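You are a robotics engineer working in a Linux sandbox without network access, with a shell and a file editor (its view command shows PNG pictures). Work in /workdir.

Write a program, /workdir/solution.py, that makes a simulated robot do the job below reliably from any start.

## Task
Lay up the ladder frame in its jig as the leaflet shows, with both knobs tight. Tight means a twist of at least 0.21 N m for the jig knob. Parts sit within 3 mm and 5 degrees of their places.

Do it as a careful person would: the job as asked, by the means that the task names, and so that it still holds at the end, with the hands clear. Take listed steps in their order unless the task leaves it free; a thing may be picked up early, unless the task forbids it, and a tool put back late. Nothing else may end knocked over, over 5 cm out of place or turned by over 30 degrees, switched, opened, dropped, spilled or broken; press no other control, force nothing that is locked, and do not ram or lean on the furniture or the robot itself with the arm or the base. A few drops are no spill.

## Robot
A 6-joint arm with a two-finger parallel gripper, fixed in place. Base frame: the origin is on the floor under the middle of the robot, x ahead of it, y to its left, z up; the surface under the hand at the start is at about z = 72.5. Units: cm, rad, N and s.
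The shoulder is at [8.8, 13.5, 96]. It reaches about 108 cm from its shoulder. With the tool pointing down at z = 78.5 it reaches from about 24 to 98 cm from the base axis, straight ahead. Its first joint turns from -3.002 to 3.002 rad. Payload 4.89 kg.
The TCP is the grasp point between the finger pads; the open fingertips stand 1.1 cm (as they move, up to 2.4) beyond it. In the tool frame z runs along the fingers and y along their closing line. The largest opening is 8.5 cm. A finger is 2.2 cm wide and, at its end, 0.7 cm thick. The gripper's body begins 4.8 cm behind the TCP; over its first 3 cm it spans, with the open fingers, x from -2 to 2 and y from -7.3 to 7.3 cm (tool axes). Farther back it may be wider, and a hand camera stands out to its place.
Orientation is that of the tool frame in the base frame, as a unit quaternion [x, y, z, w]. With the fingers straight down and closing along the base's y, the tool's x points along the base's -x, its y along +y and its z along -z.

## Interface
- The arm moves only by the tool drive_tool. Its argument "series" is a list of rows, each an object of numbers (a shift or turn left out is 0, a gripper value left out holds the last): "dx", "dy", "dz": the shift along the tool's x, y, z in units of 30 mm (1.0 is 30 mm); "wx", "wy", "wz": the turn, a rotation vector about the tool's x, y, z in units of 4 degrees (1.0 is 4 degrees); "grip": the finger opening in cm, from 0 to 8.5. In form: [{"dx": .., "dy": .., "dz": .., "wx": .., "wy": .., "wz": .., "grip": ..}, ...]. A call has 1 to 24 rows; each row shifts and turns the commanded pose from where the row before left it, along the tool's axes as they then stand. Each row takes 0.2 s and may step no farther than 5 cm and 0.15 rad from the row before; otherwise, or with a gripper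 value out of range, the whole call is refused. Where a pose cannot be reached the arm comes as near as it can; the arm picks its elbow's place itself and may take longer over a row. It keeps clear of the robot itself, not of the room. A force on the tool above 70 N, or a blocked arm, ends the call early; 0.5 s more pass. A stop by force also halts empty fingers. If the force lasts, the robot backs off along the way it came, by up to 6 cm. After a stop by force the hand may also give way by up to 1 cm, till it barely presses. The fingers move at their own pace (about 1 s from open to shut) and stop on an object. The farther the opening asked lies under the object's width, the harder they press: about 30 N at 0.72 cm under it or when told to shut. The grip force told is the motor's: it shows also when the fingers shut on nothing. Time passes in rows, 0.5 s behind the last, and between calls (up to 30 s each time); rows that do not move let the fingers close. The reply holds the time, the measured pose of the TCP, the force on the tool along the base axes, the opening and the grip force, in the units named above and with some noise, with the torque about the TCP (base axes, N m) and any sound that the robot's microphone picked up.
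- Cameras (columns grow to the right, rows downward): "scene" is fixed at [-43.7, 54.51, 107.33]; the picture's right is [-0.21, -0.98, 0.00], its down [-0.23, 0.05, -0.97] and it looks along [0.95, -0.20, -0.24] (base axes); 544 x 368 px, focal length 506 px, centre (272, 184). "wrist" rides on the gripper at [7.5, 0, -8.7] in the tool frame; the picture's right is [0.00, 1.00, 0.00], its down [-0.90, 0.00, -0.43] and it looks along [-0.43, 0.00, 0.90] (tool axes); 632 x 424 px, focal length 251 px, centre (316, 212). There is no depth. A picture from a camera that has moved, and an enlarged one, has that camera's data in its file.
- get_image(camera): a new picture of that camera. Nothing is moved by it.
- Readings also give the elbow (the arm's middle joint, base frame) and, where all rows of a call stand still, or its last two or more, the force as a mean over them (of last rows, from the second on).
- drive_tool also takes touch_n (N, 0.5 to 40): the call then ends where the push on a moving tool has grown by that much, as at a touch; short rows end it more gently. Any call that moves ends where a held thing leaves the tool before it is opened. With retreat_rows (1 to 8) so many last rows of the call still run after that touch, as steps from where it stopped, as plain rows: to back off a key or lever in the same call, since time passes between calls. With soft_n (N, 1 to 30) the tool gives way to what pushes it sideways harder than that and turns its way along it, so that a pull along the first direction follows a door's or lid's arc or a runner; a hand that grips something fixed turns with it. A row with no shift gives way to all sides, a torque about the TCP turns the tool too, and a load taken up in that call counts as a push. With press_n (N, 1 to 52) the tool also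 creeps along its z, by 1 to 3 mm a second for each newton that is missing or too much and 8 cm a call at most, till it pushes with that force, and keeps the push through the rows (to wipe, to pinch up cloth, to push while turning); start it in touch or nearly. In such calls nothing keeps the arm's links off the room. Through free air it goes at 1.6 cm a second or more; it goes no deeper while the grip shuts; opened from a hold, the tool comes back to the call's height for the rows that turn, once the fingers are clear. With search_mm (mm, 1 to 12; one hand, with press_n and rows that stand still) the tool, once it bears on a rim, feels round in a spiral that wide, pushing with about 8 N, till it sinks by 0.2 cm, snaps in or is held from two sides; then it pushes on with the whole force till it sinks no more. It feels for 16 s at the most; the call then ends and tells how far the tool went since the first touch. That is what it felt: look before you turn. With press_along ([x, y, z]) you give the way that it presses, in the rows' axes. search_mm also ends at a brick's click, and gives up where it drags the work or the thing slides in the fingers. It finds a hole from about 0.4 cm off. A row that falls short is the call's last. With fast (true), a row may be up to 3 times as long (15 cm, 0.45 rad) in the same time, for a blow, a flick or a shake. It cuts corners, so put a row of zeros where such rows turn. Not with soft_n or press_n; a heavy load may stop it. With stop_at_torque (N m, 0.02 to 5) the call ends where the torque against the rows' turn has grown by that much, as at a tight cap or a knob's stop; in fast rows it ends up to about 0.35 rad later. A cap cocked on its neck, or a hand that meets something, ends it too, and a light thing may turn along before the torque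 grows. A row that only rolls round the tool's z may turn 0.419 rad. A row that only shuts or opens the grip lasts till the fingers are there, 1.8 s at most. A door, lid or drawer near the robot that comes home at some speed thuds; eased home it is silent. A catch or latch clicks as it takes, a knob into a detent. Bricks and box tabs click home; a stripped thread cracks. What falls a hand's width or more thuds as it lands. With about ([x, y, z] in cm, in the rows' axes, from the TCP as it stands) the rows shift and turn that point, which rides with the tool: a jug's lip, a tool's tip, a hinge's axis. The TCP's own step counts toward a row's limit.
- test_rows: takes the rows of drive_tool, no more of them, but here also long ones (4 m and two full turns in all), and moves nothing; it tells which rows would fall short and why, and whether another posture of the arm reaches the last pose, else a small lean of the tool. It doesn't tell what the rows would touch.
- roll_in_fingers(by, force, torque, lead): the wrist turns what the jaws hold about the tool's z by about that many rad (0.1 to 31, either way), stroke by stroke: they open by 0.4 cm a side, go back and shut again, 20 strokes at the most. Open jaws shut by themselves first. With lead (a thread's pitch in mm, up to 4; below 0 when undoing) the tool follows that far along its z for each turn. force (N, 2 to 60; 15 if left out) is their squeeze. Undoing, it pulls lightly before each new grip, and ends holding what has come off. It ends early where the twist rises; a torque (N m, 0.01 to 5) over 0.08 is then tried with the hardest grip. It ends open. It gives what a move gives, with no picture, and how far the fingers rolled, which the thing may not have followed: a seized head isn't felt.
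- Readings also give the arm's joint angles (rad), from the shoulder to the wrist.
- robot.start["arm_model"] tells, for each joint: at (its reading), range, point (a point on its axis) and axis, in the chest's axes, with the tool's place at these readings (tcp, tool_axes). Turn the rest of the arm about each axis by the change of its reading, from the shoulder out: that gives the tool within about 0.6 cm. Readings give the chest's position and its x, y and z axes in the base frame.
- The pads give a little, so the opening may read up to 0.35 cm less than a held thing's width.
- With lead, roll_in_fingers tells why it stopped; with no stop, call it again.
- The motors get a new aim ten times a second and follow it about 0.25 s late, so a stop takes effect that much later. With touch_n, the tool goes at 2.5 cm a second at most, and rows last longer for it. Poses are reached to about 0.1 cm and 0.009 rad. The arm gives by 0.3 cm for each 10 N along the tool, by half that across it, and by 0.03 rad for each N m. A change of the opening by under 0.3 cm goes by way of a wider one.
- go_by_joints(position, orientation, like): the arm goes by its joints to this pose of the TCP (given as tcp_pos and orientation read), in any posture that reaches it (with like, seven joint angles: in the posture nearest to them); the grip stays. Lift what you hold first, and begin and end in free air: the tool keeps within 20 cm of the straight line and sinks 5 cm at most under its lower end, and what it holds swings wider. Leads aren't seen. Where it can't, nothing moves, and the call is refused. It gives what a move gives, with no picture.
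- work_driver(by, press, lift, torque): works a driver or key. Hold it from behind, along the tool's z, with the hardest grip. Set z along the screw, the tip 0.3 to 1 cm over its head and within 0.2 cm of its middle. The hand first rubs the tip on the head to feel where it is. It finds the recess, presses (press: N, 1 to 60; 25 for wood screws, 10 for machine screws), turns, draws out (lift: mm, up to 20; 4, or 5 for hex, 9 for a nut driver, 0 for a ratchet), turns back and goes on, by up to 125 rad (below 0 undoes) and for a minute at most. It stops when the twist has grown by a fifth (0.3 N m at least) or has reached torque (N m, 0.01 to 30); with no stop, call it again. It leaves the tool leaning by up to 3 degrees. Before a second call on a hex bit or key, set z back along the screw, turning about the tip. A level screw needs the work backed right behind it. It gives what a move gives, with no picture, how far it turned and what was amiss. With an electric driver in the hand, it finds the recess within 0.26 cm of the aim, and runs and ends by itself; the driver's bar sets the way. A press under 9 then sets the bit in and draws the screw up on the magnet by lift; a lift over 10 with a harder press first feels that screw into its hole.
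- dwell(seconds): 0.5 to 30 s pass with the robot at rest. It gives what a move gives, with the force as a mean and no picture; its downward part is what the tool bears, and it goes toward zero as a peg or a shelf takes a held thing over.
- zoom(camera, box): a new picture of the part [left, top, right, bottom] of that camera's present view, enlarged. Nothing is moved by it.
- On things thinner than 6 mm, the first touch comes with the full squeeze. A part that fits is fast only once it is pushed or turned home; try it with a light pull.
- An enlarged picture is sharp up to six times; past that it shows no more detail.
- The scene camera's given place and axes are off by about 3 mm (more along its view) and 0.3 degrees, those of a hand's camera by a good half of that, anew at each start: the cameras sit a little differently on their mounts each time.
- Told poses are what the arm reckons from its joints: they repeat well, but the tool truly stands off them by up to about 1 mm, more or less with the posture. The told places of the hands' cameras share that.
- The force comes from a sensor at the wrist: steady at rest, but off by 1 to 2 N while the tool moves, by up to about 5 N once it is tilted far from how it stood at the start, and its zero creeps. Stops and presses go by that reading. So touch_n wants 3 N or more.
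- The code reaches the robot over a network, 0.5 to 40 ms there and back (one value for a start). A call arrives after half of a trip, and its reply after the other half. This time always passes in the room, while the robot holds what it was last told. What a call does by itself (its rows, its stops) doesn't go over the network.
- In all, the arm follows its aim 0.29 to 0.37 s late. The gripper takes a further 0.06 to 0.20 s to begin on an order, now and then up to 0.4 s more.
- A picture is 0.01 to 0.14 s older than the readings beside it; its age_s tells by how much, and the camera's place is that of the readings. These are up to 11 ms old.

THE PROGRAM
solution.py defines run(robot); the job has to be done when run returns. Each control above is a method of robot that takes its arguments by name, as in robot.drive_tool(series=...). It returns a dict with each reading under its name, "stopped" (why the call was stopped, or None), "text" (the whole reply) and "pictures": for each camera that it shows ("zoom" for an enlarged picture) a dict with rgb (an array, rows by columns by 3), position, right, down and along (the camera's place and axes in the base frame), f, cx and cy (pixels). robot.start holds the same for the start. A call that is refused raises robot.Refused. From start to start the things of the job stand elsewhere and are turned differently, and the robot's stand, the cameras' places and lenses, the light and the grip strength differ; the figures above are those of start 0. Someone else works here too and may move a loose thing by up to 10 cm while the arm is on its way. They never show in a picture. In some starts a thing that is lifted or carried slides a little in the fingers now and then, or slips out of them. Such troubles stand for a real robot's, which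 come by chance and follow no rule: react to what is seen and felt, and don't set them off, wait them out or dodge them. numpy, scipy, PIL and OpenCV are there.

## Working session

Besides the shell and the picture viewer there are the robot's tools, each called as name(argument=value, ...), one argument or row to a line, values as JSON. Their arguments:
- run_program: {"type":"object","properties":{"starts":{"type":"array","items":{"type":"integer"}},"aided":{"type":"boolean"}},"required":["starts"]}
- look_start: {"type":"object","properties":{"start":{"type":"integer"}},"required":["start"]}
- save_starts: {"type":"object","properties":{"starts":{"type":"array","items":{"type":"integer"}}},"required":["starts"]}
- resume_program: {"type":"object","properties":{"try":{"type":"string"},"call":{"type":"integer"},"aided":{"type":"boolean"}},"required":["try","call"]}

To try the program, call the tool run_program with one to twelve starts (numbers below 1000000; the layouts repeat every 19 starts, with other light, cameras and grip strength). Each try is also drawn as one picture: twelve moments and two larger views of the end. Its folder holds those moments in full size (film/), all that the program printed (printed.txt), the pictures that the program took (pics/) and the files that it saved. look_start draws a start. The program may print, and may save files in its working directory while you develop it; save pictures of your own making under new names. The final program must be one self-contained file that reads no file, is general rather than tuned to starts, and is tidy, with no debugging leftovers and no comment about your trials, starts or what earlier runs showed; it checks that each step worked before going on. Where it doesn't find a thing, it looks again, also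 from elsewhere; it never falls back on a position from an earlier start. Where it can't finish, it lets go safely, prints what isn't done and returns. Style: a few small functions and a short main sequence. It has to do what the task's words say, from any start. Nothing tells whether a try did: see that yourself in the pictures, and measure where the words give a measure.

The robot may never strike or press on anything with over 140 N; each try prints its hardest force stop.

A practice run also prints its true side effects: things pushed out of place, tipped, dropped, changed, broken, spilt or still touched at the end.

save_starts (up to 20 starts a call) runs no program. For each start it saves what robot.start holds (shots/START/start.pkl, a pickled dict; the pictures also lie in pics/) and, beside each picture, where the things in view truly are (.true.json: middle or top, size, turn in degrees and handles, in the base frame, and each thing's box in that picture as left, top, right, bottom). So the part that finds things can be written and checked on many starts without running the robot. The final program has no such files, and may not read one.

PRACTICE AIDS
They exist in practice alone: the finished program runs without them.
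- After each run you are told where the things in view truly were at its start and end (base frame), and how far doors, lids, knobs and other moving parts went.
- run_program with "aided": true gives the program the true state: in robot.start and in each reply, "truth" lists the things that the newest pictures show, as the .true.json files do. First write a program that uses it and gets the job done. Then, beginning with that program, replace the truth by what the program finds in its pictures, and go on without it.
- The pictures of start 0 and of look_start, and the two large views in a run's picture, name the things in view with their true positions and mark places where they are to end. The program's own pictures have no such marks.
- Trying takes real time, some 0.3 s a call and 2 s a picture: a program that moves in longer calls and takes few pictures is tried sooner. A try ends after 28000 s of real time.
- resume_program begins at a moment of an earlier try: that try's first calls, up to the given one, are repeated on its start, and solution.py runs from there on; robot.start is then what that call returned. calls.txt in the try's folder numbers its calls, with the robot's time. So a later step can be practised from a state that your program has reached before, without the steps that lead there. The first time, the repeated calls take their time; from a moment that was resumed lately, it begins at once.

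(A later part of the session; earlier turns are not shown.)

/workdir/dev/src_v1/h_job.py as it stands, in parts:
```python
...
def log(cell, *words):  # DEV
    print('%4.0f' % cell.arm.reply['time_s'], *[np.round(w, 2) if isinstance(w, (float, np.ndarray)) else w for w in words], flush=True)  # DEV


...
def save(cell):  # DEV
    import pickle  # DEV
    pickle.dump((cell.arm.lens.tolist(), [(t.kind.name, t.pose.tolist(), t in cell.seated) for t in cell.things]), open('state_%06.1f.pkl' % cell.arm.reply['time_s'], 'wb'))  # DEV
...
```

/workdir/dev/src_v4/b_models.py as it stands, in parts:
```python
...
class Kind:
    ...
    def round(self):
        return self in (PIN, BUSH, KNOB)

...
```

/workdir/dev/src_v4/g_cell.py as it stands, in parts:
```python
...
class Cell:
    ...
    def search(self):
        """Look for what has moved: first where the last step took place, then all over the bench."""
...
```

```bash
cd /workdir; sed -n 1010,1500p solution.py
```

```text
    """The arm, and what is known of the things around it."""

    def __init__(self, robot):
        self.arm = Arm(robot)
        self.jig, self.things, self.seated = None, [], []
        self.held = self.grip = None        # the held part, and its pose in the tool frame
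        self.spot = None                    # where the last step took place
        self.misses = []                    # the poses of the tool at which a grasp has failed
        self.turns = cycle((0, 0.6, -0.6, 1.2, -1.2))
        self.leeway = 0.0                   # after searches in vain, a fainter match counts

    def others(self, *parts):
        return [thing for thing in self.things if thing not in (*parts, self.held)]

    def loose(self, kind=None):
        return [thing for thing in self.others(*self.seated) if thing.kind in PARTS and kind in (None, thing.kind)]

    def missing(self):
        return Counter(STOCK) - Counter(thing.kind for thing in self.things)

    def empty_seats(self):
        """The kinds and seats that are still to be filled, in the leaflet's order."""
        return [(kind, seat) for kind in PARTS for seat in kind.seats
                if not any(np.allclose(part.pose, self.jig.pose @ seat) for part in self.seated)]

    def is_clear(self, obstacles, T, margin):
        """Whether the hand, at that pose, keeps its distance from the obstacles and the bench."""
        shapes = [(self.arm.hand().shape, T, margin)]
        if self.held is not None:
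            shapes.append((self.held.shape, T @ self.grip, margin + 0.04 * self.held.kind.size[0]))
        return all(apply(at, shape.corners)[:, 2].min() > BENCH + gap and obstacles.room(shape, at, gap) >= gap
                   for shape, at, gap in shapes)

    def arch(self, poses):
        """The poses, at heights at which the hand passes clear. If all things are known, what it holds is kept low."""
        obstacles, steps = Obstacles(self.others()), np.arange(len(poses))
        low, heights = self.held is not None and not self.missing(), []
        for T in poses:
            levels = np.arange(BENCH + 2 if low else max(BENCH + 16, T[2, 3]), BENCH + 60, 0.5)
            heights.append(next((z for z in levels if self.is_clear(obstacles, raised(T, z - T[2, 3]), 1.1)), BENCH + 60))
        heights[0], heights[-1] = max(heights[0], poses[0][2, 3]), max(heights[-1], poses[-1][2, 3])
        heights = (heights - 1.2 * np.maximum(abs(steps[:, None] - steps) - 1, 0)).max(axis=1)
        return [raised(T, height - T[2, 3]) for T, height in zip(poses, heights)]

    def routes(self, start, goal):
        """The ways to try: straight, then by way of the jig. A part that could roll first leaves the bench's edge."""
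        if self.held is not None and self.held.kind.round:
            inward = max(0, -4 - apply(inv(self.jig.pose), start[:3, 3])[1])
            yield start, pose(inward * self.jig.pose[:3, 1]) @ start, goal
        yield start, goal
        middle = goal.copy()
        middle[:2, 3] = apply(self.jig.pose, (0, -8, 0))[:2] if self.jig else 0.9 * goal[:2, 3]
        yield start, middle, goal

    def travel(self, goal):
        """Go up, across and down to the goal."""
        start, step = self.arm.aim, 4.0 if self.held is None else 1.8
        for stops in self.routes(start, goal):
            poses = self.arch([start] + [T for a, b in zip(stops, stops[1:]) for T in way(a, b, step)])
            if all(reachable(T, 0) for T in poses[3:]):
                return self.arm.move(*poses, goal, step=step + 0.8)
        raise Trouble('no free way for the arm')

    def look(self, point, distance=35, turn=0, lean=-0.2):
        """A picture of that place from above, with the hand turned so far from the arm's heading; or none."""
        obstacles = Obstacles(self.others())
        for pitch in sorted(np.arange(-0.6, 0.9, 0.05), key=lambda pitch: abs(pitch - lean)):
            T = tool_pose((0, 0, 0), np.arctan2(point[1], point[0]) + turn, pitch)
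            T[:3, 3] = point - apply(T, (7.5 - 0.24 * distance, 0, 0.97 * distance - 8.7))
            if reachable(T) and self.is_clear(obstacles, T, 1.9):
                self.travel(T)
                return [self.arm.view()]
        return []

    def look_closely(self, part, turn):
        """A slanting picture of the part, and an enlarged one."""
        views = self.look(part.middle, 22 + part.kind.size[0] / 2, turn, 0.1)
        return views and views + self.arm.enlarge(views[0], apply(part.pose, part.shape.cloud))

    def find_jig(self):
        """Find the jig and set the camera right by it. Its frame has y away from the robot."""
        self.arm.grip(8.5)
        self.arm.move(raised(self.arm.aim, max(0, BENCH + 38 - self.arm.aim[2, 3])))
        ahead, views = np.arctan2(*self.arm.pose[1::-1, 3]), []
        for bearing in ahead + np.array([0, 0.6, -0.6, 1.2, -1.2]):
            self.arm.move(flat(yaw=bearing) @ tool_pose((50, 0, BENCH + 45), 0, -0.15))
            views.append(self.arm.view())
            matches = Chart(views, flat(yaw=bearing) @ flat(55, 0, BENCH), (110, 130), []).matches(JIG, 4, [0])
            for jig in sorted(matches, key=lambda jig: -jig.score)[:1]:
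                if jig.score > 0.5:
                    yaw = heading(jig.pose) + np.pi * (jig.pose[:2, 1] @ jig.place[:2] < 0)
                    jig.pose = flat(*jig.place[:2], BENCH + PLATE, yaw)
                    near = [view for u, v, turn in ((0, -3, 0), (-8, 0, -1.4), (8, 0, 1.4))
                            for view in self.look(apply(jig.pose, (u, v, 0)), 32, turn)]
                    calibrate(jig, near, self.arm.lens)
                    if jig.score > 0.7:
                        self.jig, self.things, self.spot = jig, [jig], jig.place
                        return near
        raise Trouble('the jig is not to be seen')

    def survey(self):
        turn = next(self.turns) / 2
        return [view for u, v in SURVEY for view in self.look(apply(self.jig.pose, (u, v, -PLATE)), 36, turn)]

    def nests(self, kind):
        """The places made for a part of that kind."""
        slots = [rack.pose @ slot for rack in self.things if rack.kind is RACK for slot in RACK_SLOTS]
        return [self.jig.pose @ seat for seat in kind.seats] + slots * (kind is LUG)

    def forget(self, views):
        """Strike out the loose things that the views belie."""
        for thing in self.others(self.jig, *self.seated):
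            shown = [view for view in best_views(thing, views) if view.merit(thing.place) > 3]
            if len(shown) > 1 and agreement(thing, shown, self.things) < thing.kind.proof:
                self.things.remove(thing)

    def matches(self, views, group, heights, middle):
        """The matches, best first, for the missing things of the group: about a point, or all over the bench."""
        frame, size = (self.jig.pose @ flat(-2, 8, -PLATE), (132, 76)) if middle is None else (
            flat(*middle[:2], BENCH, heading(self.jig.pose)), (64, 64))
        wanted = {kind: count for kind, count in self.missing().items() if kind in group}
        chart = Chart(views, frame, size, self.things) if wanted else None
        found = [thing for kind, count in wanted.items()
                 for thing in chart.matches(kind, count + 3, heights if kind in PARTS else [0], self.nests(kind))]
        return sorted(found, key=lambda thing: -thing.score)

    def inspect(self, part, views):
        """Measure a doubtful match from close by and from two sides."""
        views = self.look_closely(part, -1.1) + self.look_closely(part, 1.1) + best_views(part, views, 2)
        views = [view.without(self.things) for view in views]
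        return (refit_stemmed if part.kind.stem else refit_bar)(part, views, self.things)

    def take_stock(self, views, heights, middle=None):
        """Find the missing things in the views."""
        for group in GROUPS:
            doubted = []
            for thing in self.matches(views, group, heights, middle):
                kind, alike = thing.kind, [other for other in doubted if other.kind is thing.kind]
                wanted = self.missing()[kind] and len(alike) < 5
                if wanted and thing.score > 0.25 and is_apart(thing, self.things + alike):
                    if kind in PARTS and thing.score < (0.7 if kind.stem else 0.8):
                        doubted.append(thing)
                        thing = self.inspect(thing, views)
                    if thing.score > kind.proof - self.leeway:
                        self.things.append(thing)

    def explore(self):
        """Find the jig, and the things that stand about it."""
        views = self.find_jig() + self.survey()
        calibrate(self.jig, views, self.arm.lens)
        self.take_stock(views, LEDGES[:2])
        if self.missing():
            self.take_stock(views + self.survey(), LEDGES)

    def search(self):
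        """Look for what has moved: first where the last step took place, then all over the bench."""
        self.arm.grip(8.5)
        turn = next(self.turns)
        views = [view for angle in turn + np.array([0, 2.1, -2.1])
                 for view in self.look(np.r_[self.spot[:2] + 8 * flat(yaw=angle)[:2, 0], BENCH + 2], 31, turn)]
        self.forget(views)
        self.take_stock(views, LEDGES, self.spot)
        if self.missing():
            views += self.survey()
            self.forget(views)
            self.take_stock(views, LEDGES)
        self.leeway = min(0.12, self.leeway + 0.03) if self.missing() else 0.0


# ---------------------------------------------------------------- handling the parts

def close_views(cell, *things):
    """The whole picture, and an enlarged one of these things."""
    view = cell.arm.view()
    return [view] + cell.arm.enlarge(view, np.vstack([apply(thing.pose, thing.shape.cloud) for thing in things]))


def stand_off(part, T):
    """The pose, back from a grasp, from which the camera sees all of the part."""
    length = part.kind.size[0]
    back = T @ flat(0.15 * length * (length > 5), 0, -6.5 - 0.6 * length - part.kind.size[2] / 2)
    return back if reachable(back, 0.3) else raised(T, 12)


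def lost(cell, part, why):
    """The trouble with a part that has to be found anew."""
    cell.things.remove(part)
    return Trouble(why % part.kind.name)


def confirm(cell, part, grasp):
    """Measure the part anew from before its grasp."""
    cell.travel(stand_off(part, part.pose @ grasp.tool))
    seen = fit(replace(part), close_views(cell, part), cell.others(part), (0.6, 0.6, 0.01, 0.001, 0.001, 0.15))
    if seen.score < part.kind.trace:
        raise lost(cell, part, 'the %s is not where it was')
    spin = heading(inv(seen.pose) @ part.pose) * part.kind.round
    part.pose = seen.pose @ flat(yaw=spin)


def take(cell, part, grasp):
    """Grip the part. The grasp counts as a miss till the part is lifted."""
    arm, cell.spot = cell.arm, part.place.copy()
    cell.misses.append(part.pose @ grasp.tool)
    arm.grip(max(grasp.opening, 4.5))
    confirm(cell, part, grasp)
    T = part.pose @ grasp.tool
    arm.grip(grasp.opening)
    arm.move(raised(T, 4.5), step=2.5)
    if not arm.feel(T, 7) and norm(arm.pose[:3, 3] - T[:3, 3]) > 0.3:
        raise lost(cell, part, 'the fingers met something by the %s')
    arm.grip(0)
    if not -0.45 < arm.gap - grasp.width < 0.25:
        arm.grip(grasp.opening)
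        raise lost(cell, part, 'the fingers did not get the %s')
    cell.held, cell.grip = part, inv(grasp.tool)


def lift(cell, grasp):
    """Lift the gripped part free; false where it holds fast."""
    arm, start = cell.arm, cell.arm.aim
    if grasp.slide[:2, 3].any():
        arm.feel(raised(grasp.slide @ arm.aim, 0.2), 15)
    free = arm.feel(raised(arm.aim, 1.2), 18, 0.5)
    if free:
        cell.misses.pop()
    else:
        arm.feel(start, 25, 0.5)
    return free


def let_go(cell):
    arm, cell.held = cell.arm, None
    if arm.reply['grasp_force'] > 5:
        arm.grip(arm.gap + 0.95)
    arm.move(arm.aim @ flat(z=-4), step=1)


def measure_grip(cell, views):
    """Find how the held part sits in the fingers; it may have slid."""
    arm, part, others = cell.arm, cell.held, cell.others()
    part.pose = arm.pose @ cell.grip
    best = fit(replace(part), views, others, (0.06, 0.06, 0.01, 0.01, 0.01, 0.01), views[0].camera)
    if best.score < 0.7 or norm(best.place - part.place) > 0.15:
        best.score += 0.02
        for tilt, shift in product(np.arange(-3, 4) * 0.3, (0, 0.8)):
            guess = replace(part, pose=arm.pose @ pose((0, 0, 1 + shift), (0, tilt, 0)) @ flat(z=-1) @ cell.grip)
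            fit(guess, views, others, (0.4, 0.06, 0.3, 0.02, 0.15, 0.02), arm.pose)
            best = max(best, guess, key=lambda thing: thing.score)
    if best.score < 0.75 * part.kind.proof or arm.gap < 0.2:
        raise Trouble('the %s is not seen in the fingers' % part.kind.name)
    part.pose, cell.grip = best.pose, inv(arm.pose) @ best.pose


def sight(cell, goal):
    """Measure the held part and its seat in the same pictures; gives the pose of the tool that seats it."""
    part = cell.held
    part.pose = cell.arm.pose @ cell.grip
    views = close_views(cell, part, Thing(part.shape, goal))
    measure_grip(cell, views)
    hosts = [thing for thing in cell.seated if part.kind in (BUSH, LUG) and thing.kind in (RAIL, END_TUBE)]
    host = min(hosts, key=Thing(part.shape, goal).gap_to, default=cell.jig)
    seen = fit(replace(host), views, cell.others(host) + [part], (0.2, 0.2, 0.05, 0.002, 0.002, 0.004),
               reaches=(0.3, 0.15, 0.08, 0.05))
    goal = seen.pose @ inv(host.pose) @ goal
    T = goal @ flat(yaw=heading(inv(goal) @ part.pose) * part.kind.round) @ inv(cell.grip)
    if wobbles(part.kind, inv(cell.grip)) or Obstacles(cell.others()).room(cell.arm.hand().shape, T) < -0.1:
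        raise Trouble('the %s has slid too far in the fingers' % part.kind.name)
    return T


def entry(kind):
    """How high over its goal the part may first touch something."""
    return {RAIL: 3.7, END_TUBE: 2.6, CROSS_TUBE: 2.6, CLAMP: 2.7, KNOB: 1.5 - THREAD}.get(kind, kind.stem)


def insert(cell, goal):
    """Lower the held part to the goal, feeling for the way in if it lands on a rim."""
    arm, kind = cell.arm, cell.held.kind
    cell.travel(raised(goal @ inv(cell.grip), entry(kind) + 1.4))
    T = sight(cell, goal)
    for shift in 0, 0.1, -0.1, 0:
        arm.move(raised(T, entry(kind) + 0.6), step=0.5)
        T = sight(cell, goal @ flat(x=shift * (not kind.round)))
        arm.move(raised(T, entry(kind) + 0.35), step=0.5)
        arm.feel(raised(T, -0.3), 6, 0.3)
        if arm.pose[2, 3] - T[2, 3] > 0.3:
            arm.press(12, 3)
        if arm.pose[2, 3] - T[2, 3] < 0.42:
            return
        arm.move(raised(arm.aim, max(0, T[2, 3] + entry(kind) + 0.6 - arm.aim[2, 3])), step=0.5)
    raise Trouble('the %s does not go in' % kind.name)


def tighten(arm):
    """Run the knob down its thread till it takes the full twist."""
    for _ in range(6):
        stopped = arm.note(arm.robot.roll_in_fingers(by=31, force=15, torque=TWIST, lead=1.25))['stopped']
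        if stopped and 'torque' in stopped:
            return
        if stopped:
            break
    raise Trouble('the knob did not come tight')


def set_down(cell, grasp):
    """Put the held part on a free place of the bench."""
    arm, part = cell.arm, cell.held
    goal = parking(part, grasp, cell.jig, cell.things)
    T = goal @ grasp.tool
    cell.travel(raised(T, 2))
    arm.feel(raised(T, -0.2), 5, 0.25)
    part.pose, cell.spot = part.kind.righted(goal), goal[:3, 3]
    let_go(cell)


def misfit(part, seat):
    """How far the part is from its seat, as a share of what is allowed."""
    offset = min((inv(seat) @ part.pose @ like for like in part.kind.likes), key=lambda T: -np.trace(T))
    turn = np.arccos(min(1, offset[2, 2])) if part.kind.round else norm(twist_of(offset)[3:])
    return max(norm(offset[:3, 3]) / 0.3, turn / np.radians(5))


def check_seat(cell, part, seat, views):
    """See whether the part sits where it belongs; in doubt, look from more sides."""
    seen = part
    for turn in (1.3, -1.3, None):
        fits = [fit(replace(part, pose=T), views, cell.others(part), (0.3, 0.3, 0.3, 0.03, 0.03, 0.05))
                for T in (seat, seen.pose)]
        seen = max(fits, key=lambda thing: thing.score)
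        least, most = (part.kind.proof, 0.75) if turn else (part.kind.trace, 0.95)
        if seen.score > least and misfit(seen, seat) < most:
            part.pose = seat
            return cell.seated.append(part)
        if turn:
            views += cell.look_closely(part, turn)
    raise lost(cell, part, 'the %s does not sit right')


def transfer(cell, part, grasp, seat):
    """Bring the part to its seat. A knob that already holds on its stud is only tightened."""
    goal = placing(part.kind, grasp, seat, Obstacles(cell.others(part)))[1]
    take(cell, part, grasp)
    if lift(cell, grasp):
        insert(cell, goal)
    elif part.kind is not KNOB or norm((part.place - seat[:3, 3])[:2]) > 0.4:
        let_go(cell)
        raise lost(cell, part, 'the %s holds fast')
    part.pose, cell.held, cell.spot = seat, None, seat[:3, 3]
    if part.kind is RAIL:
        cell.arm.feel(pose(0.2 * unit(seat[:3, 3] - cell.jig.place)) @ cell.arm.aim, 5, 0.1)     # out against the pins
    if part.kind is KNOB:
        tighten(cell.arm)
    let_go(cell)
    cell.arm.grip(4.5)
    cell.travel(stand_off(part, cell.arm.aim @ flat(z=4)))
    check_seat(cell, part, seat, close_views(cell, part))


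def drag(cell, part, start, end):
    """Slide the part with shut fingers pressed on it, and look where it got to."""
    arm = cell.arm
    arm.grip(0)
    cell.travel(raised(start, 5))
    arm.feel(raised(start, -0.4), 4)
    arm.follow([arm.aim] * 6 + way(arm.aim, end @ inv(start) @ arm.aim, 0.3), press_n=8 if part.kind.stem else 20)
    cell.spot = arm.pose[:3, 3]
    arm.move(raised(arm.aim, 5), step=1)
    cell.things.remove(part)
    cell.search()


def make_way(cell, parts):
    """Move one of these parts, or one that blocks it, to a free place."""
    blockers = (other for part in parts for other in sorted(cell.loose(), key=part.gap_to)
                if other is not part and part.gap_to(other) < 3 and plan_lift(part, cell.others(other)))
    for part in chain(parts, blockers):
        grasp = plan_lift(part, cell.things, cell.misses)
        if grasp:
            take(cell, part, grasp)
            if lift(cell, grasp):
                return set_down(cell, grasp)
            let_go(cell)
    for part in parts:
        ends = plan_drag(part, cell.things)
        if ends:
            return drag(cell, part, *ends)
    cell.things = cell.others(*parts)
    raise Trouble('no part for the next seat can be taken')


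def lies_on_jig(part, jig):
    points = apply(inv(jig.pose) @ part.pose, part.kind.body.cloud)
    return np.any((abs(points[:, 0]) < 18.2) & (abs(points[:, 1]) < 11.7) & (points[:, 2] > -0.3))


def advance(cell, kind, seat):
    """One step toward filling the seat. What lies astray on the jig goes first."""
    parts = [part for part in cell.loose() if lies_on_jig(part, cell.jig)] or cell.loose(kind)
    if not parts:
        raise Trouble('no %s is to be seen' % kind.name)
    parts.sort(key=lambda part: norm(part.place - seat[:3, 3]))
    plans = []
    for part in parts:
        grasp = part.kind is kind and plan_transfer(part, seat, cell.things, cell.misses)
        plans += [(part, grasp)] if grasp else []
        if grasp and grasp.cost < 0.5:
            break
    if plans:
        transfer(cell, *min(plans, key=lambda plan: plan[1].cost), seat)
    else:
        make_way(cell, parts)


def empty_hand(cell):
    """After a failed step: go up, and put aside what is still held."""
    arm, part = cell.arm, cell.held
    if part is not None and (arm.gap < 0.2 or 'left the tool' in (arm.reply['stopped'] or '')):
        cell.things.remove(part)
        cell.held, cell.spot = None, arm.pose[:3, 3]
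    if cell.held is not None:
        arm.feel(raised(arm.aim, 1.2), 18)
        set_down(cell, Grasp(inv(cell.grip), arm.gap))
    elif arm.pose[2, 3] < BENCH + 12:
        let_go(cell)


def recover(cell):
    """After a failed step: find what has moved, and look again at the clamps that no knob holds yet."""
    empty_hand(cell)
    cell.search()
    for clamp in [part for part in cell.seated if part.kind is CLAMP]:
        if all(norm(part.place - clamp.place) > 3 for part in cell.seated if part.kind is KNOB):
            views = cell.look_closely(clamp, 0)
            cell.seated.remove(clamp)
            check_seat(cell, clamp, clamp.pose, views)


def seat_next_part(cell):
    """Fill one more seat, starting anew whenever a step fails."""
    count, failed = len(cell.seated), False
    for _ in range(16):
        kind, seat = cell.empty_seats()[0]
        try:
            if failed:
                recover(cell)
            failed = False
            advance(cell, kind, cell.jig.pose @ seat)
        except (Trouble, cell.arm.robot.Refused) as trouble:
            print('Trying again: %s.' % trouble)
            failed = True
        if len(cell.seated) > count:
            return
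    raise Trouble('a %s could not be seated' % kind.name)


def withdraw(cell):
    """Leave with an empty hand, clear of the work. What cannot be put aside is lowered where it hangs."""
    arm = cell.arm
    with suppress(Trouble, arm.robot.Refused):
        if cell.held is not None:
            empty_hand(cell)
    try:
        if cell.held is not None:
            arm.feel(raised(arm.aim, BENCH + 2.5 - arm.aim[2, 3]))
            let_go(cell)
        arm.move(raised(arm.aim, max(0, BENCH + 22 - arm.aim[2, 3])), step=2)
    except (Trouble, arm.robot.Refused) as trouble:
        print('The hand could not get clear: %s.' % trouble)


def run(robot):
    cell = Cell(robot)
    try:
        cell.explore()
        while cell.empty_seats():
            seat_next_part(cell)
    except (Trouble, robot.Refused) as trouble:
        print('Stopped: %s.' % trouble)
    withdraw(cell)
    left = ', '.join(kind.name for kind, _ in cell.empty_seats())
    print('Not done: %s.' % left if left else 'The frame is laid up and clamped.')
```

```bash
cd /workdir; cat runs/034_start430/printed.txt | tail -30; grep -n -i "lug" runs/034_start430/log.txt | head -80; cat dev/x_dev.py; cat dev/picat.py
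```

```text
Trying again: the lug does not go in.
Trying again: the part slipped out of the fingers.
The frame is laid up and clamped.
sim time 1279.6
114: 510 seen lug 0.79 [ 0.01 -0.01 -0.    0.    0.   -0.  ] grasp 0.09 0.6 [27.22  6.37  3.89 -0.12  3.14 -0.  ]
122: 541 PLACED lug 0.86 0.51 [-0.13  0.04  0.07 -0.01  0.    0.02]
123: 546 seen lug 0.78 [ 0.01 -0.    0.    0.    0.   -0.01] grasp 0.13 0.6 [26.89 10.85  3.89 -0.13  3.14  0.  ]
143: 644 TROUBLE the lug does not go in 0.59 [69.12 34.3  86.35] 
145: 668 forget lug 0.52
146: 668 match lug 0.67 [-27.19  -5.38  -1.2   -0.    -0.    -1.31]
148: 700 seen lug 0.78 [-0.02  0.01  0.    0.   -0.   -0.  ] grasp 0.09 0.6 [-27.21  -5.37   3.28   2.5   -1.91   0.  ]
151: 720 match lug 0.72 [-22.93  -4.57  -3.3    1.08   1.39   1.39]
152: 746 seen lug 0.79 [ 0.01  0.   -0.05 -0.    0.    0.  ] grasp 4.71 4.2 [-21.97  -4.32  -1.14   0.4   -3.12   0.  ]
155: 781 seen lug 0.75 [-0.03  0.    0.03 -0.    0.    0.  ] grasp 2.53 4.2 [-27.66  -8.44  -0.98  -1.51   1.97   0.59]
162: 810 PLACED lug 0.78 0.74 [ 0.18  0.12 -0.06  0.    0.   -0.  ]


import pickle
np.set_printoptions(suppress=True, linewidth=200)
STATE = None
def log(cell, *words):
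    arm = getattr(cell, 'arm', cell)
    with open('log.txt', 'a') as f:
        print('%4.0f' % arm.reply['time_s'], *[np.round(w, 2) if isinstance(w, (float, np.ndarray)) else w for w in words], file=f)
def said(cell):
    return getattr(cell, 'arm', cell).reply['text'].split('chest axes')[-1].split(']]')[-1].replace('\n', ' | ')
def state(cell):
    return cell.arm.lens.tolist(), [(t.kind.name, t.pose.tolist(), t in cell.seated) for t in cell.things]
def save(cell):
    pickle.dump(state(cell), open('state_%06.1f.pkl' % cell.arm.reply['time_s'], 'wb'))
def keep(cell, views):
    pickle.dump((state(cell), cell.spot, len(views), TRUTH[-len(views):]), open('search_%06.1f.pkl' % cell.arm.reply['time_s'], 'wb'))
def restore(cell):
    if STATE is None or cell.arm.reply['time_s'] < 1: return False
    kinds = {k.name: k for k in PARTS + (JIG, RACK, LEAFLET)}
    cell.arm.lens[:] = STATE[0]
    cell.things = [Thing(kinds[n].shape, np.array(T), kinds[n], 1.0) for n, T, _ in STATE[1]]
    cell.seated = [t for t, row in zip(cell.things, STATE[1]) if row[2]]
    cell.jig = cell.things[0]; cell.spot = cell.jig.place
    return True
TRUTH = []
def _view(self):
    reply = self.robot.get_image(camera='wrist')
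    TRUTH.append(reply.get('truth'))
    return View(reply['pictures']['wrist'], self.hand(), self.lens)
Arm.view = _view
def verify(cell, thing):
    c = thing.shape.corners; c = apply(thing.pose, (c.min(0) + c.max(0)) / 2)
    rows = [t for truth in TRUTH[-5:] if truth for t in (truth['things'] if isinstance(truth, dict) else truth) if thing.kind.name in t['name'].replace('slotted ', '')]
    if rows and len(TRUTH) > 25:
        t = min(rows, key=lambda t: norm(c - t['centre']))
        log(cell, '  TRUTH', c - t['centre'], 'tilt', t['tilt'], 'mine', np.degrees(np.arccos(min(1, thing.pose[2, 2]))))
"""picat.py RUN T0 T1: the pictures taken between these times"""
import sys,glob,os
def pictures(run):
    d='/workdir/runs/'+run
    calls=[l.split() for l in open(d+'/calls.txt') if l[0].isdigit()]
    times=[float(c[1]) for c in calls if c[3] in('get_image','zoom')]
    files=sorted(glob.glob(d+'/pics/*_wrist.png')+glob.glob(d+'/pics/*_zoom.png'),key=lambda f:int(os.path.basename(f).split('_')[0]))
    return list(zip(times[::-1],files[::-1]))[::-1]
if __name__=='__main__':
    print(' '.join(f for t,f in pictures(sys.argv[1]) if float(sys.argv[2])<=t<=float(sys.argv[3]) and (len(sys.argv)<5 or sys.argv[4] in f)))
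```

```bash
cd /workdir; sed -n 108,165p runs/034_start430/log.txt | cut -c1-260; python dev/picat.py 034_start430 552 650
```

```text
 494 in hand 0.74 0.74 [ 0.06  0.01  0.03  0.   -0.01  0.  ] 1.96 [0.2, -0.9, -1.1] [0.13, 0.03, 0.0]
 494 host 0.89 [ 0.09 -0.   -0.03]
 495 in hand 0.73 0.73 [ 0.04  0.04  0.01 -0.   -0.   -0.  ] 1.96 [0.2, -1.1, -0.7] [0.16, 0.04, 0.0]
 495 host 0.89 [ 0.06 -0.   -0.02]
 499 down [-0.03 -0.08  0.19] [0.4, -0.8, 0.1] [0.16, 0.02, 0.01]
 505 PLACED bush 0.81 0.36 [ 0.08  0.07  0.03  0.01  0.01 -0.  ]
 510 seen lug 0.79 [ 0.01 -0.01 -0.    0.    0.   -0.  ] grasp 0.09 0.6 [27.22  6.37  3.89 -0.12  3.14 -0.  ]
 518 grip 0.59 35.6 [-0.03  0.05  0.03  0.    0.   -0.  ] [0.2, -0.9, -0.3] [0.16, 0.09, 0.01]
 527 in hand 0.75 0.75 [ 0.01  0.06 -0.    0.01 -0.    0.01] 0.59 [0.7, -1.2, -0.7] [0.19, 0.1, 0.0]
 527 host 0.89 [ 0.01  0.02 -0.01]
 528 in hand 0.76 0.76 [-0.02 -0.03 -0.01  0.   -0.    0.  ] 0.59 [0.5, -1.2, -0.8] [0.17, 0.08, 0.01]
 528 host 0.85 [ 0.03  0.02 -0.01]
 530 down [-0.02  0.03  2.36] [0.4, -0.9, 0.3] [0.09, 0.03, 0.01]
 535 searched [-0.03 -0.06 -0.  ] [0.2, -1.5, 0.8]  | stopped in row 3: it sank and bears again, or is held from two sides; the commanded pose is now the measured one
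 541 PLACED lug 0.86 0.51 [-0.13  0.04  0.07 -0.01  0.    0.02]
 546 seen lug 0.78 [ 0.01 -0.    0.    0.    0.   -0.01] grasp 0.13 0.6 [26.89 10.85  3.89 -0.13  3.14  0.  ]
 553 grip 0.59 35.1 [-0.    0.01 -0.09 -0.01 -0.   -0.  ] [0.1, -1.1, 0.5] [0.1, 0.05, 0.0]
 559 in hand 0.62 0.82 [ 0.33  0.03  0.67  0.01 -0.01  0.  ] 0.59 [0.6, -1.0, -1.0] [0.14, 0.07, 0.01]
 559 host 0.89 [ 0.06  0.04 -0.  ]
 560 in hand 0.82 0.82 [ 0.    0.03  0.   -0.    0.    0.  ] 0.59 [0.7, -0.7, -1.2] [0.1, 0.09, -0.01]
 560 host 0.91 [-0.04 -0.   -0.01]
 562 down [0.06 0.06 3.04] [1.2, -1.4, 0.7] [0.19, 0.0, -0.01]
 580 searched [-0.06  0.33  2.88] [-1.5, -4.5, 8.2] 
 581 in hand 0.79 0.79 [-0.   -0.04 -0.    0.   -0.   -0.  ] 0.59 [1.4, 0.0, 4.0] [0.22, -0.03, -0.01]
 581 host 0.9 [ 0.01  0.07 -0.02]
 583 down [0.05 0.08 2.87] [1.3, -0.8, 1.2] [0.17, 0.02, -0.01]
 601 searched [0.18 0.33 2.8 ] [-1.6, -3.4, 6.4] 
 602 in hand 0.8 0.8 [-0.    0.01  0.    0.    0.   -0.  ] 0.59 [0.6, 0.3, 2.0] [0.16, -0.02, -0.02]
 602 host 0.91 [ 0.04  0.14 -0.02]
 605 down [ 0.04 -0.02  2.8 ] [0.0, -1.5, 0.1] [0.07, 0.02, -0.02]
 622 searched [0.29 0.05 2.72] [-1.8, -0.9, 6.3] 
 624 in hand 0.81 0.81 [-0.05  0.04 -0.01 -0.    0.    0.  ] 0.59 [0.7, -1.3, -0.4] [0.13, 0.05, 0.0]
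 624 host 0.9 [ 0.03  0.15 -0.02]
 626 down [ 0.01 -0.06  2.69] [0.9, -1.3, 0.7] [0.21, 0.06, 0.0]
 643 searched [0.18 0.22 2.67] [0.2, -2.3, 5.6] 
 644 TROUBLE the lug does not go in 0.59 [69.12 34.3  86.35] 
 657 parked [-27.    -6.    -1.2   -0.    -0.    -1.31] [ 0.02 -0.02  0.36] [0.7, -0.2, 0.5]
 668 forget lug 0.52
 668 match lug 0.67 [-27.19  -5.38  -1.2   -0.    -0.    -1.31]
 684   close 0.72 [-27.21  -5.37  -1.21  -0.    -0.    -1.3 ] [0. 0. 1.]
 700 seen lug 0.78 [-0.02  0.01  0.    0.   -0.   -0.  ] grasp 0.09 0.6 [-27.21  -5.37   3.28   2.5   -1.91   0.  ]
 707 grip 0.59 35.6 [-0.08 -0.05  0.09 -0.   -0.    0.01] [0.5, -1.1, 0.5] [0.15, 0.12, 0.0]
 711 TROUBLE the part slipped out of the fingers 0.0 [42.9  53.72 89.28]  | stopped in row 9: the held thing left the tool; the commanded pose is now the measured one
 720 match lug 0.72 [-22.93  -4.57  -3.3    1.08   1.39   1.39]
 746 seen lug 0.79 [ 0.01  0.   -0.05 -0.    0.    0.  ] grasp 4.71 4.2 [-21.97  -4.32  -1.14   0.4   -3.12   0.  ]
 753 grip 4.2 34.7 [-0.01  0.    0.03  0.    0.    0.  ] [1.1, -1.1, 0.7] [0.16, 0.15, 0.0]
 766 parked [-27.    -6.    -3.3    1.56  -0.21  -0.21] [ 0.02  0.   -0.02] [0.8, -0.5, 0.6]
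 781 seen lug 0.75 [-0.03  0.    0.03 -0.    0.    0.  ] grasp 2.53 4.2 [-27.66  -8.44  -0.98  -1.51   1.97   0.59]
 789 grip 4.2 35.1 [-0.03 -0.03 -0.09  0.   -0.   -0.  ] [0.1, 0.6, -2.6] [0.12, -0.25, -0.03]
 798 in hand 0.67 0.74 [-0.11 -0.03  0.23 -0.    0.04 -0.  ] 4.2 [-1.3, -4.5, -0.6] [0.42, -0.14, -0.49]
 798 host 0.93 [0.05 0.19 0.  ]
 800 in hand 0.73 0.73 [0.02 0.   0.01 0.   0.   0.  ] 4.2 [-1.1, -4.6, -0.5] [0.45, -0.14, -0.46]
 800 host 0.9 [-0.    0.16 -0.02]
 804 down [0.04 0.03 0.03] [-0.6, -3.9, 1.4] [0.47, -0.09, -0.41]
 810 PLACED lug 0.78 0.74 [ 0.18  0.12 -0.06  0.    0.   -0.  ]
 814 seen clamp 0.94 [-0.02 -0.02 -0.   -0.    0.    0.  ] grasp 0.25 2.5 [ 10.98 -17.32  -0.97   0.    -3.14   0.  ]
 821 grip 2.49 36.3 [-0.01  0.05 -0.02  0.   -0.    0.  ] [0.4, -1.3, 0.9] [0.1, -0.02, -0.02]
 828 in hand 0.89 0.89 [ 0.01  0.03  0.01  0.   -0.   -0.  ] 2.49 [0.9, -1.3, -1.4] [0.17, 0.11, -0.01]
/workdir/runs/034_start430/pics/428_wrist.png /workdir/runs/034_start430/pics/429_zoom.png /workdir/runs/034_start430/pics/431_wrist.png /workdir/runs/034_start430/pics/432_zoom.png /workdir/runs/034_start430/pics/439_wrist.png /workdir/runs/034_start430/pics/440_zoom.png /workdir/runs/034_start430/pics/446_wrist.png /workdir/runs/034_start430/pics/447_zoom.png /workdir/runs/034_start430/pics/454_wrist.png /workdir/runs/034_start430/pics/455_zoom.png
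```

```bash
cd /workdir; grep -n "does not go in" -B22 -A8 runs/033_start421/log.txt | cut -c1-260
```

```text
113- 497 down [ 0.05 -0.01  0.22] [-0.3, 0.4, -0.3] [-0.05, -0.03, 0.04]
114- 503 PLACED bush 0.83 0.6 [ 0.1   0.14  0.05  0.01  0.   -0.  ]
115- 508 seen lug 0.75 [ 0.   -0.01  0.    0.   -0.   -0.01] grasp 0.1 0.6 [28.73  9.31  3.89 -0.03  3.14  0.  ]
116- 515 grip 0.61 33.8 [ 0.01 -0.   -0.05  0.    0.    0.  ] [-0.1, 0.2, -0.4] [-0.04, 0.02, 0.03]
117- 524 in hand 0.77 0.77 [ 0.08  0.04  0.03  0.   -0.    0.  ] 0.61 [0.4, 0.3, -1.6] [-0.04, 0.08, 0.02]
118- 524 host 0.87 [ 0.04  0.03 -0.01]
119- 525 in hand 0.79 0.79 [ 0.06  0.03  0.02  0.   -0.    0.  ] 0.61 [0.2, 0.2, -1.3] [-0.02, 0.03, 0.03]
120- 525 host 0.88 [ 0.01  0.01 -0.01]
121- 527 down [0.02 0.01 2.89] [0.2, 0.2, 0.0] [0.0, -0.05, 0.02]
122- 532 searched [-0.19 -0.15  0.49] [-0.3, -0.1, 0.9]  | stopped in row 3: it sank and bears again, or is held from two sides; the commanded pose is now the measured one
123- 535 in hand 0.78 0.78 [-0.   -0.02 -0.   -0.   -0.    0.  ] 0.61 [0.1, 0.0, -1.8] [0.01, 0.03, 0.01]
124- 535 host 0.89 [-0.05  0.04 -0.  ]
125- 539 down [-0.01  0.    0.51] [0.2, 0.2, 0.3] [0.01, 0.01, 0.02]
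126- 556 searched [-0.14  0.06  0.47] [2.9, -8.9, 8.8] 
127- 559 in hand 0.78 0.78 [-0.02  0.   -0.02  0.   -0.   -0.  ] 0.61 [-0.3, 0.5, -2.0] [-0.06, -0.01, 0.01]
128- 559 host 0.73 [-0.06  0.17  0.02]
129- 561 down [-0.05 -0.01  2.83] [-0.1, -0.7, -0.1] [-0.03, -0.02, 0.01]
130- 566 searched [-0.07 -0.18  0.43] [-0.3, 0.2, 0.0]  | stopped in row 3: it sank and bears again, or is held from two sides; the commanded pose is now the measured one
131- 568 in hand 0.78 0.78 [ 0.03 -0.    0.01 -0.   -0.    0.  ] 0.61 [-0.2, 0.3, -1.6] [-0.03, -0.01, 0.01]
132- 568 host 0.88 [ 0.07  0.14 -0.  ]
133- 570 down [-0.03 -0.05  2.77] [-0.4, -0.1, -1.2] [-0.02, 0.06, 0.01]
134- 573 searched [-0.1  -0.07  0.47] [0.2, -0.1, -0.5]  | stopped in row 3: it sank and bears again, or is held from two sides; the commanded pose is now the measured one
135: 575 TROUBLE the lug does not go in 0.61 [47.99 47.75 85.99] 
136- 582 parked [-27.     0.    -1.15  -0.     0.    -1.83] [0.   0.01 0.4 ] [0.2, 0.2, -0.8]
137- 597 seen lug 0.77 [-0.19 -0.04  0.   -0.   -0.   -0.  ] grasp 0.07 0.6 [-26.99  -0.     3.35   1.91  -2.49  -0.  ]
138- 604 grip 0.61 34.1 [-0.03  0.01 -0.11 -0.    0.   -0.  ] [0.4, -0.2, -1.1] [-0.02, 0.05, 0.03]
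139- 609 in hand 0.79 0.79 [ 0.01  0.05  0.01  0.   -0.    0.  ] 0.61 [-0.1, 0.5, -1.5] [-0.06, 0.0, 0.02]
140- 609 host 0.87 [ 0.1   0.18 -0.  ]
141- 610 in hand 0.79 0.79 [ 0.03 -0.01  0.01  0.   -0.   -0.  ] 0.61 [-0.2, 0.4, -1.7] [-0.05, -0.02, 0.03]
142- 610 host 0.88 [ 0.1   0.16 -0.  ]
143- 614 down [-0.04  0.01  0.14] [0.0, -0.1, -0.9] [-0.01, 0.0, 0.03]
```

```bash
cd /workdir; python - <<'E'
from PIL import Image
import subprocess
fs=['runs/034_start430/pics/%s.png'%n for n in ('428_wrist','429_zoom','432_zoom','455_zoom')]
im=Image.new('RGB',(1264,848))
for i,f in enumerate(fs): im.paste(Image.open(f).resize((632,424)),((i%2)*632,(i//2)*424))
im.save('/tmp/m.png')
E
python dev/picat.py 034_start430 520 530; python dev/picat.py 033_start421 515 612; grep -n "in hand" src/h_job.py; cat dev/load.py
```

```text
/workdir/runs/034_start430/pics/403_wrist.png /workdir/runs/034_start430/pics/404_zoom.png /workdir/runs/034_start430/pics/406_wrist.png /workdir/runs/034_start430/pics/407_zoom.png
/workdir/runs/033_start421/pics/416_wrist.png /workdir/runs/033_start421/pics/417_zoom.png /workdir/runs/033_start421/pics/419_wrist.png /workdir/runs/033_start421/pics/420_zoom.png /workdir/runs/033_start421/pics/426_wrist.png /workdir/runs/033_start421/pics/427_zoom.png /workdir/runs/033_start421/pics/434_wrist.png /workdir/runs/033_start421/pics/435_zoom.png /workdir/runs/033_start421/pics/441_wrist.png /workdir/runs/033_start421/pics/442_zoom.png /workdir/runs/033_start421/pics/455_wrist.png /workdir/runs/033_start421/pics/457_wrist.png /workdir/runs/033_start421/pics/459_wrist.png /workdir/runs/033_start421/pics/462_wrist.png /workdir/runs/033_start421/pics/463_zoom.png /workdir/runs/033_start421/pics/470_wrist.png /workdir/runs/033_start421/pics/471_zoom.png /workdir/runs/033_start421/pics/473_wrist.png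 /workdir/runs/033_start421/pics/474_zoom.png
88:    log(cell, 'in hand', first, best.score, twist_of(inv(arm.pose) @ best.pose @ inv(cell.grip)), arm.gap, arm.reply['force'], arm.reply['moment'])  # DEV
import sys,glob,json,os,re,cv2,numpy as np,types
ROOT='/workdir'
def build(parts=None):
    src=''.join(open(f).read() for f in sorted(glob.glob(ROOT+'/src/[a-y]_*.py'))+[ROOT+'/dev/x_dev.py'])
    m=types.ModuleType('sol'); sys.modules['sol']=m; open('/tmp/sol_build.py','w').write(src); exec(compile(src,'/tmp/sol_build.py','exec'),m.__dict__); return m
S=build()
def picture(path):
    path=path.replace('.png',''); d=json.load(open(path+'.json')); d['rgb']=cv2.imread(path+'.png')[:,:,::-1].copy(); return d
MOUNT=np.eye(4); a=np.arctan2(.4326,.9016); MOUNT[:3,:3]=np.array([[0,1,0],[-np.cos(a),0,-np.sin(a)],[-np.sin(a),0,np.cos(a)]]).T; MOUNT[:3,3]=(7.5,0,-8.7)
def view(path,lens,gap=8.5):
    p=picture(path); v=S.View(p,None,lens); v.hand=S.Thing(S.gripper(gap),v.told@np.linalg.inv(MOUNT)); v.rgb=p['rgb']; v.name=os.path.basename(path); return v
def rundir(s): return ROOT+'/runs/%s_start%d'%('009' if s<10 else '010',s)
def survey(s):
    d=rundir(s); lens=np.eye(4); files=sorted(glob.glob(d+'/pics/*_wrist.png')+glob.glob(d+'/pics/*_zoom.png'))
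    views=[view(f,lens) for f in files[-26:]]
    x,y,yaw=map(float,open(d+'/printed.txt').read().split()[1:4])
    return views,lens,S.Thing(S.JIG.shape,S.flat(x,y,S.BENCH+S.PLATE,yaw),S.JIG)
def truth(s):
    out={}
    for f in glob.glob(ROOT+'/shots/%d/pics/*.true.json'%s):
        for t in json.load(open(f))['things']: out[(t['name'],tuple(t['centre']))]=t
    return list(out.values())
def draw(v,things,others=(),scale=2,hand=False):
    im=cv2.resize(v.rgb,None,fx=scale,fy=scale,interpolation=cv2.INTER_CUBIC)
    for t in things:
        for u in v.outline(t,others)[1]: cv2.circle(im,tuple(int(round(k)) for k in (u+.5)*scale-.5),1,(255,0,255),-1)
    if hand:
        h=v.hand; P=S.apply(h.pose,h.shape.points[h.shape.seen_from(S.apply(np.linalg.inv(h.pose),v.camera[:3,3]))])
        for u in v.project(P[v.shows(P)]): cv2.circle(im,tuple(int(round(k)) for k in (u+.5)*scale-.5),2,(0,255,255),-1)
    return im[:,:,::-1]
import pickle
def calibrated(s):
    views,lens,jig=survey(s); jig.pose,lens[:]=pickle.load(open(ROOT+'/dev/calib.pkl','rb'))[s]; return views,lens,jig
np.set_printoptions(precision=3,suppress=True,linewidth=170)
NAMES={'jig pin':'pin','flanged bush':'bush','side rail':'rail','slotted end tube':'end tube'}
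def centre(t):
    c=t.shape.corners; return S.apply(t.pose,(c.min(0)+c.max(0))/2)
def truedist(t,tr):
    d=[np.linalg.norm(centre(t)-x['centre']) for x in tr if t.kind.name in x['name'].replace('slotted ','')]
    return min(d) if d else -1
KINDS={k.name:k for k in S.PARTS+(S.RACK,S.LEAFLET,S.JIG)}
def layout(s): return [S.Thing(KINDS[n].shape,p,KINDS[n],1.0) for n,p in pickle.load(open('/workdir/dev/found%d.pkl'%s,'rb'))]
```

View /tmp/m.png

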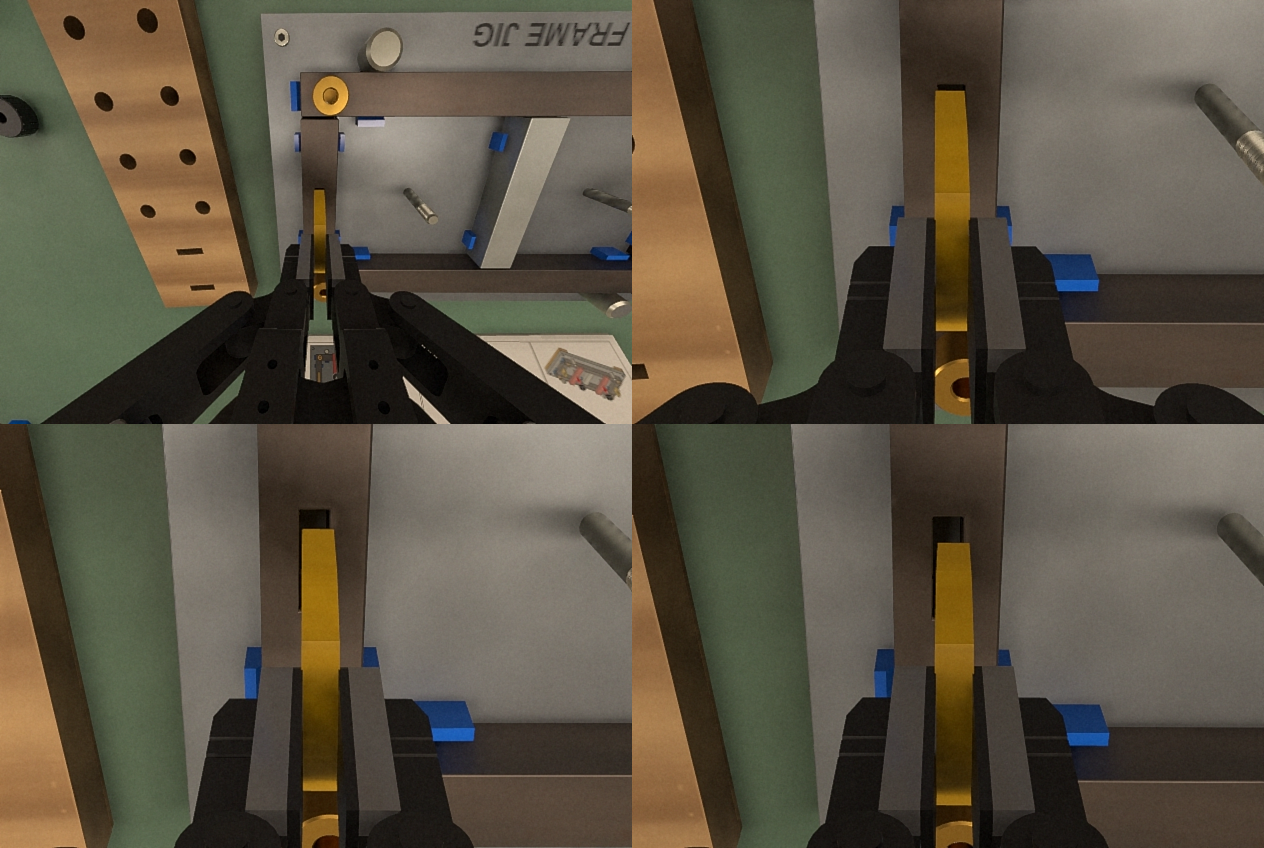

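```bash
cd /workdir; python - <<'E'
import glob,re,collections
entry={'pin':1.8,'bush':2.4,'lug':2.4,'rail':3.7,'end tube':2.6,'cross tube':2.6,'clamp':2.7,'knob':0.8}
rows=collections.defaultdict(list)
for f in sorted(glob.glob('runs/03[234]_*/log.txt')):
    kind=None
    for l in open(f):
        m=re.search(r'seen ([a-z ]+) [0-9]',l)
        if m: kind=m.group(1)
        m=re.search(r' down \[([^\]]*)\]',l)
        if m:
            z=float(m.group(1).split()[2]); rows[kind].append((round(z-entry[kind],2),f[5:17],l.split()[0]))
for k,v in rows.items():
    print(k,len(v),'rim',sum(x[0]>-0.4 for x in v),[x for x in sorted(v,reverse=True)[:14] if x[0]>-0.4])
E
sed -n 78,135p src/h_job.py
```

```text
pin 144 rim 7 [(0.0, '034_start426', '123'), (-0.06, '034_start431', '182'), (-0.06, '033_start420', '103'), (-0.08, '032_start402', '123'), (-0.12, '034_start425', '94'), (-0.16, '033_start414', '118'), (-0.21, '033_start419', '304')]
rail 72 rim 0 []
end tube 74 rim 4 [(-0.15, '033_start414', '396'), (-0.17, '032_start402', '295'), (-0.2, '032_start402', '286'), (-0.27, '033_start416', '718')]
cross tube 36 rim 0 []
bush 145 rim 19 [(0.23, '034_start426', '668'), (0.12, '034_start425', '399'), (0.09, '033_start417', '543'), (0.09, '033_start416', '926'), (0.03, '033_start415', '608'), (0.02, '034_start434', '495'), (0.02, '033_start415', '559'), (-0.01, '033_start417', '564'), (-0.01, '032_start409', '458'), (-0.05, '034_start435', '438'), (-0.06, '033_start413', '447'), (-0.06, '032_start406', '518'), (-0.12, '033_start420', '466'), (-0.12, '033_start418', '481')]
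lug 83 rim 12 [(0.79, '033_start417', '626'), (0.64, '034_start430', '562'), (0.49, '033_start421', '527'), (0.47, '034_start430', '583'), (0.43, '033_start421', '561'), (0.4, '034_start430', '605'), (0.37, '033_start421', '570'), (0.29, '034_start434', '700'), (0.29, '034_start430', '626'), (-0.04, '034_start435', '579'), (-0.04, '034_start430', '530'), (-0.15, '034_start427', '611')]
clamp 70 rim 1 [(-0.09, '034_start434', '762')]
knob 70 rim 6 [(0.0, '033_start413', '639'), (-0.02, '034_start430', '1099'), (-0.02, '033_start421', '770'), (-0.04, '032_start402', '912'), (-0.28, '032_start412', '873'), (-0.37, '034_start425', '916')]
    arm, part, others = cell.arm, cell.held, cell.others()
    part.pose = arm.pose @ cell.grip
    best = fit(replace(part), views, others, (0.06, 0.06, 0.01, 0.01, 0.01, 0.01), views[0].camera)
    first = best.score  # DEV
    if best.score < 0.7 or norm(best.place - part.place) > 0.15:
        best.score += 0.02
        for tilt, shift in product(np.arange(-3, 4) * 0.3, (0, 0.8)):
            guess = replace(part, pose=arm.pose @ pose((0, 0, 1 + shift), (0, tilt, 0)) @ flat(z=-1) @ cell.grip)
            fit(guess, views, others, (0.4, 0.06, 0.3, 0.02, 0.15, 0.02), arm.pose)
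            best = max(best, guess, key=lambda thing: thing.score)
    log(cell, 'in hand', first, best.score, twist_of(inv(arm.pose) @ best.pose @ inv(cell.grip)), arm.gap, arm.reply['force'], arm.reply['moment'])  # DEV
    if best.score < 0.75 * part.kind.proof or arm.gap < 0.2:
        raise Trouble('the %s is not seen in the fingers' % part.kind.name)
    part.pose, cell.grip = best.pose, inv(arm.pose) @ best.pose


def sight(cell, goal):
    """Measure the held part and its seat in the same pictures; gives the pose of the tool that seats it."""
    part = cell.held
    part.pose = cell.arm.pose @ cell.grip
    views = close_views(cell, part, Thing(part.shape, goal))
    measure_grip(cell, views)
    hosts = [thing for thing in cell.seated if part.kind in (BUSH, LUG) and thing.kind in (RAIL, END_TUBE)]
    host = min(hosts, key=Thing(part.shape, goal).gap_to, default=cell.jig)
    seen = fit(replace(host), views, cell.others(host) + [part], (0.2, 0.2, 0.05, 0.002, 0.002, 0.004),
               reaches=(0.3, 0.15, 0.08, 0.05))
    log(cell, 'host', seen.score, (seen.pose @ inv(host.pose) @ goal)[:3, 3] - goal[:3, 3])  # DEV
    goal = seen.pose @ inv(host.pose) @ goal
    T = goal @ flat(yaw=heading(inv(goal) @ part.pose) * part.kind.round) @ inv(cell.grip)
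    if wobbles(part.kind, inv(cell.grip)) or Obstacles(cell.others()).room(cell.arm.hand().shape, T) < -0.1:
        raise Trouble('the %s has slid too far in the fingers' % part.kind.name)
    return T


def entry(kind):
    """How high over its goal the part may first touch something."""
    return {RAIL: 3.7, END_TUBE: 2.6, CROSS_TUBE: 2.6, CLAMP: 2.7, KNOB: 1.5 - THREAD}.get(kind, kind.stem)


def insert(cell, goal):
    """Lower the held part to the goal, feeling for the way in if it lands on a rim."""
    arm, kind = cell.arm, cell.held.kind
    cell.travel(raised(goal @ inv(cell.grip), entry(kind) + 1.4))
    T = sight(cell, goal)
    for shift in 0, 0.1, -0.1, 0:
        arm.move(raised(T, entry(kind) + 0.6), step=0.5)
        T = sight(cell, goal @ flat(x=shift * (not kind.round)))
        arm.move(raised(T, entry(kind) + 0.35), step=0.5)
        arm.feel(raised(T, -0.3), 6, 0.3)
        log(cell, 'down', arm.pose[:3, 3] - T[:3, 3], arm.reply['force'], arm.reply['moment'])  # DEV
        if arm.pose[2, 3] - T[2, 3] > 0.3:
            arm.press(12, 3)
            log(cell, 'searched', arm.pose[:3, 3] - T[:3, 3], arm.reply['force'], said(cell))  # DEV
        if arm.pose[2, 3] - T[2, 3] < 0.42:
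            return
        arm.move(raised(arm.aim, max(0, T[2, 3] + entry(kind) + 0.6 - arm.aim[2, 3])), step=0.5)
    raise Trouble('the %s does not go in' % kind.name)
```

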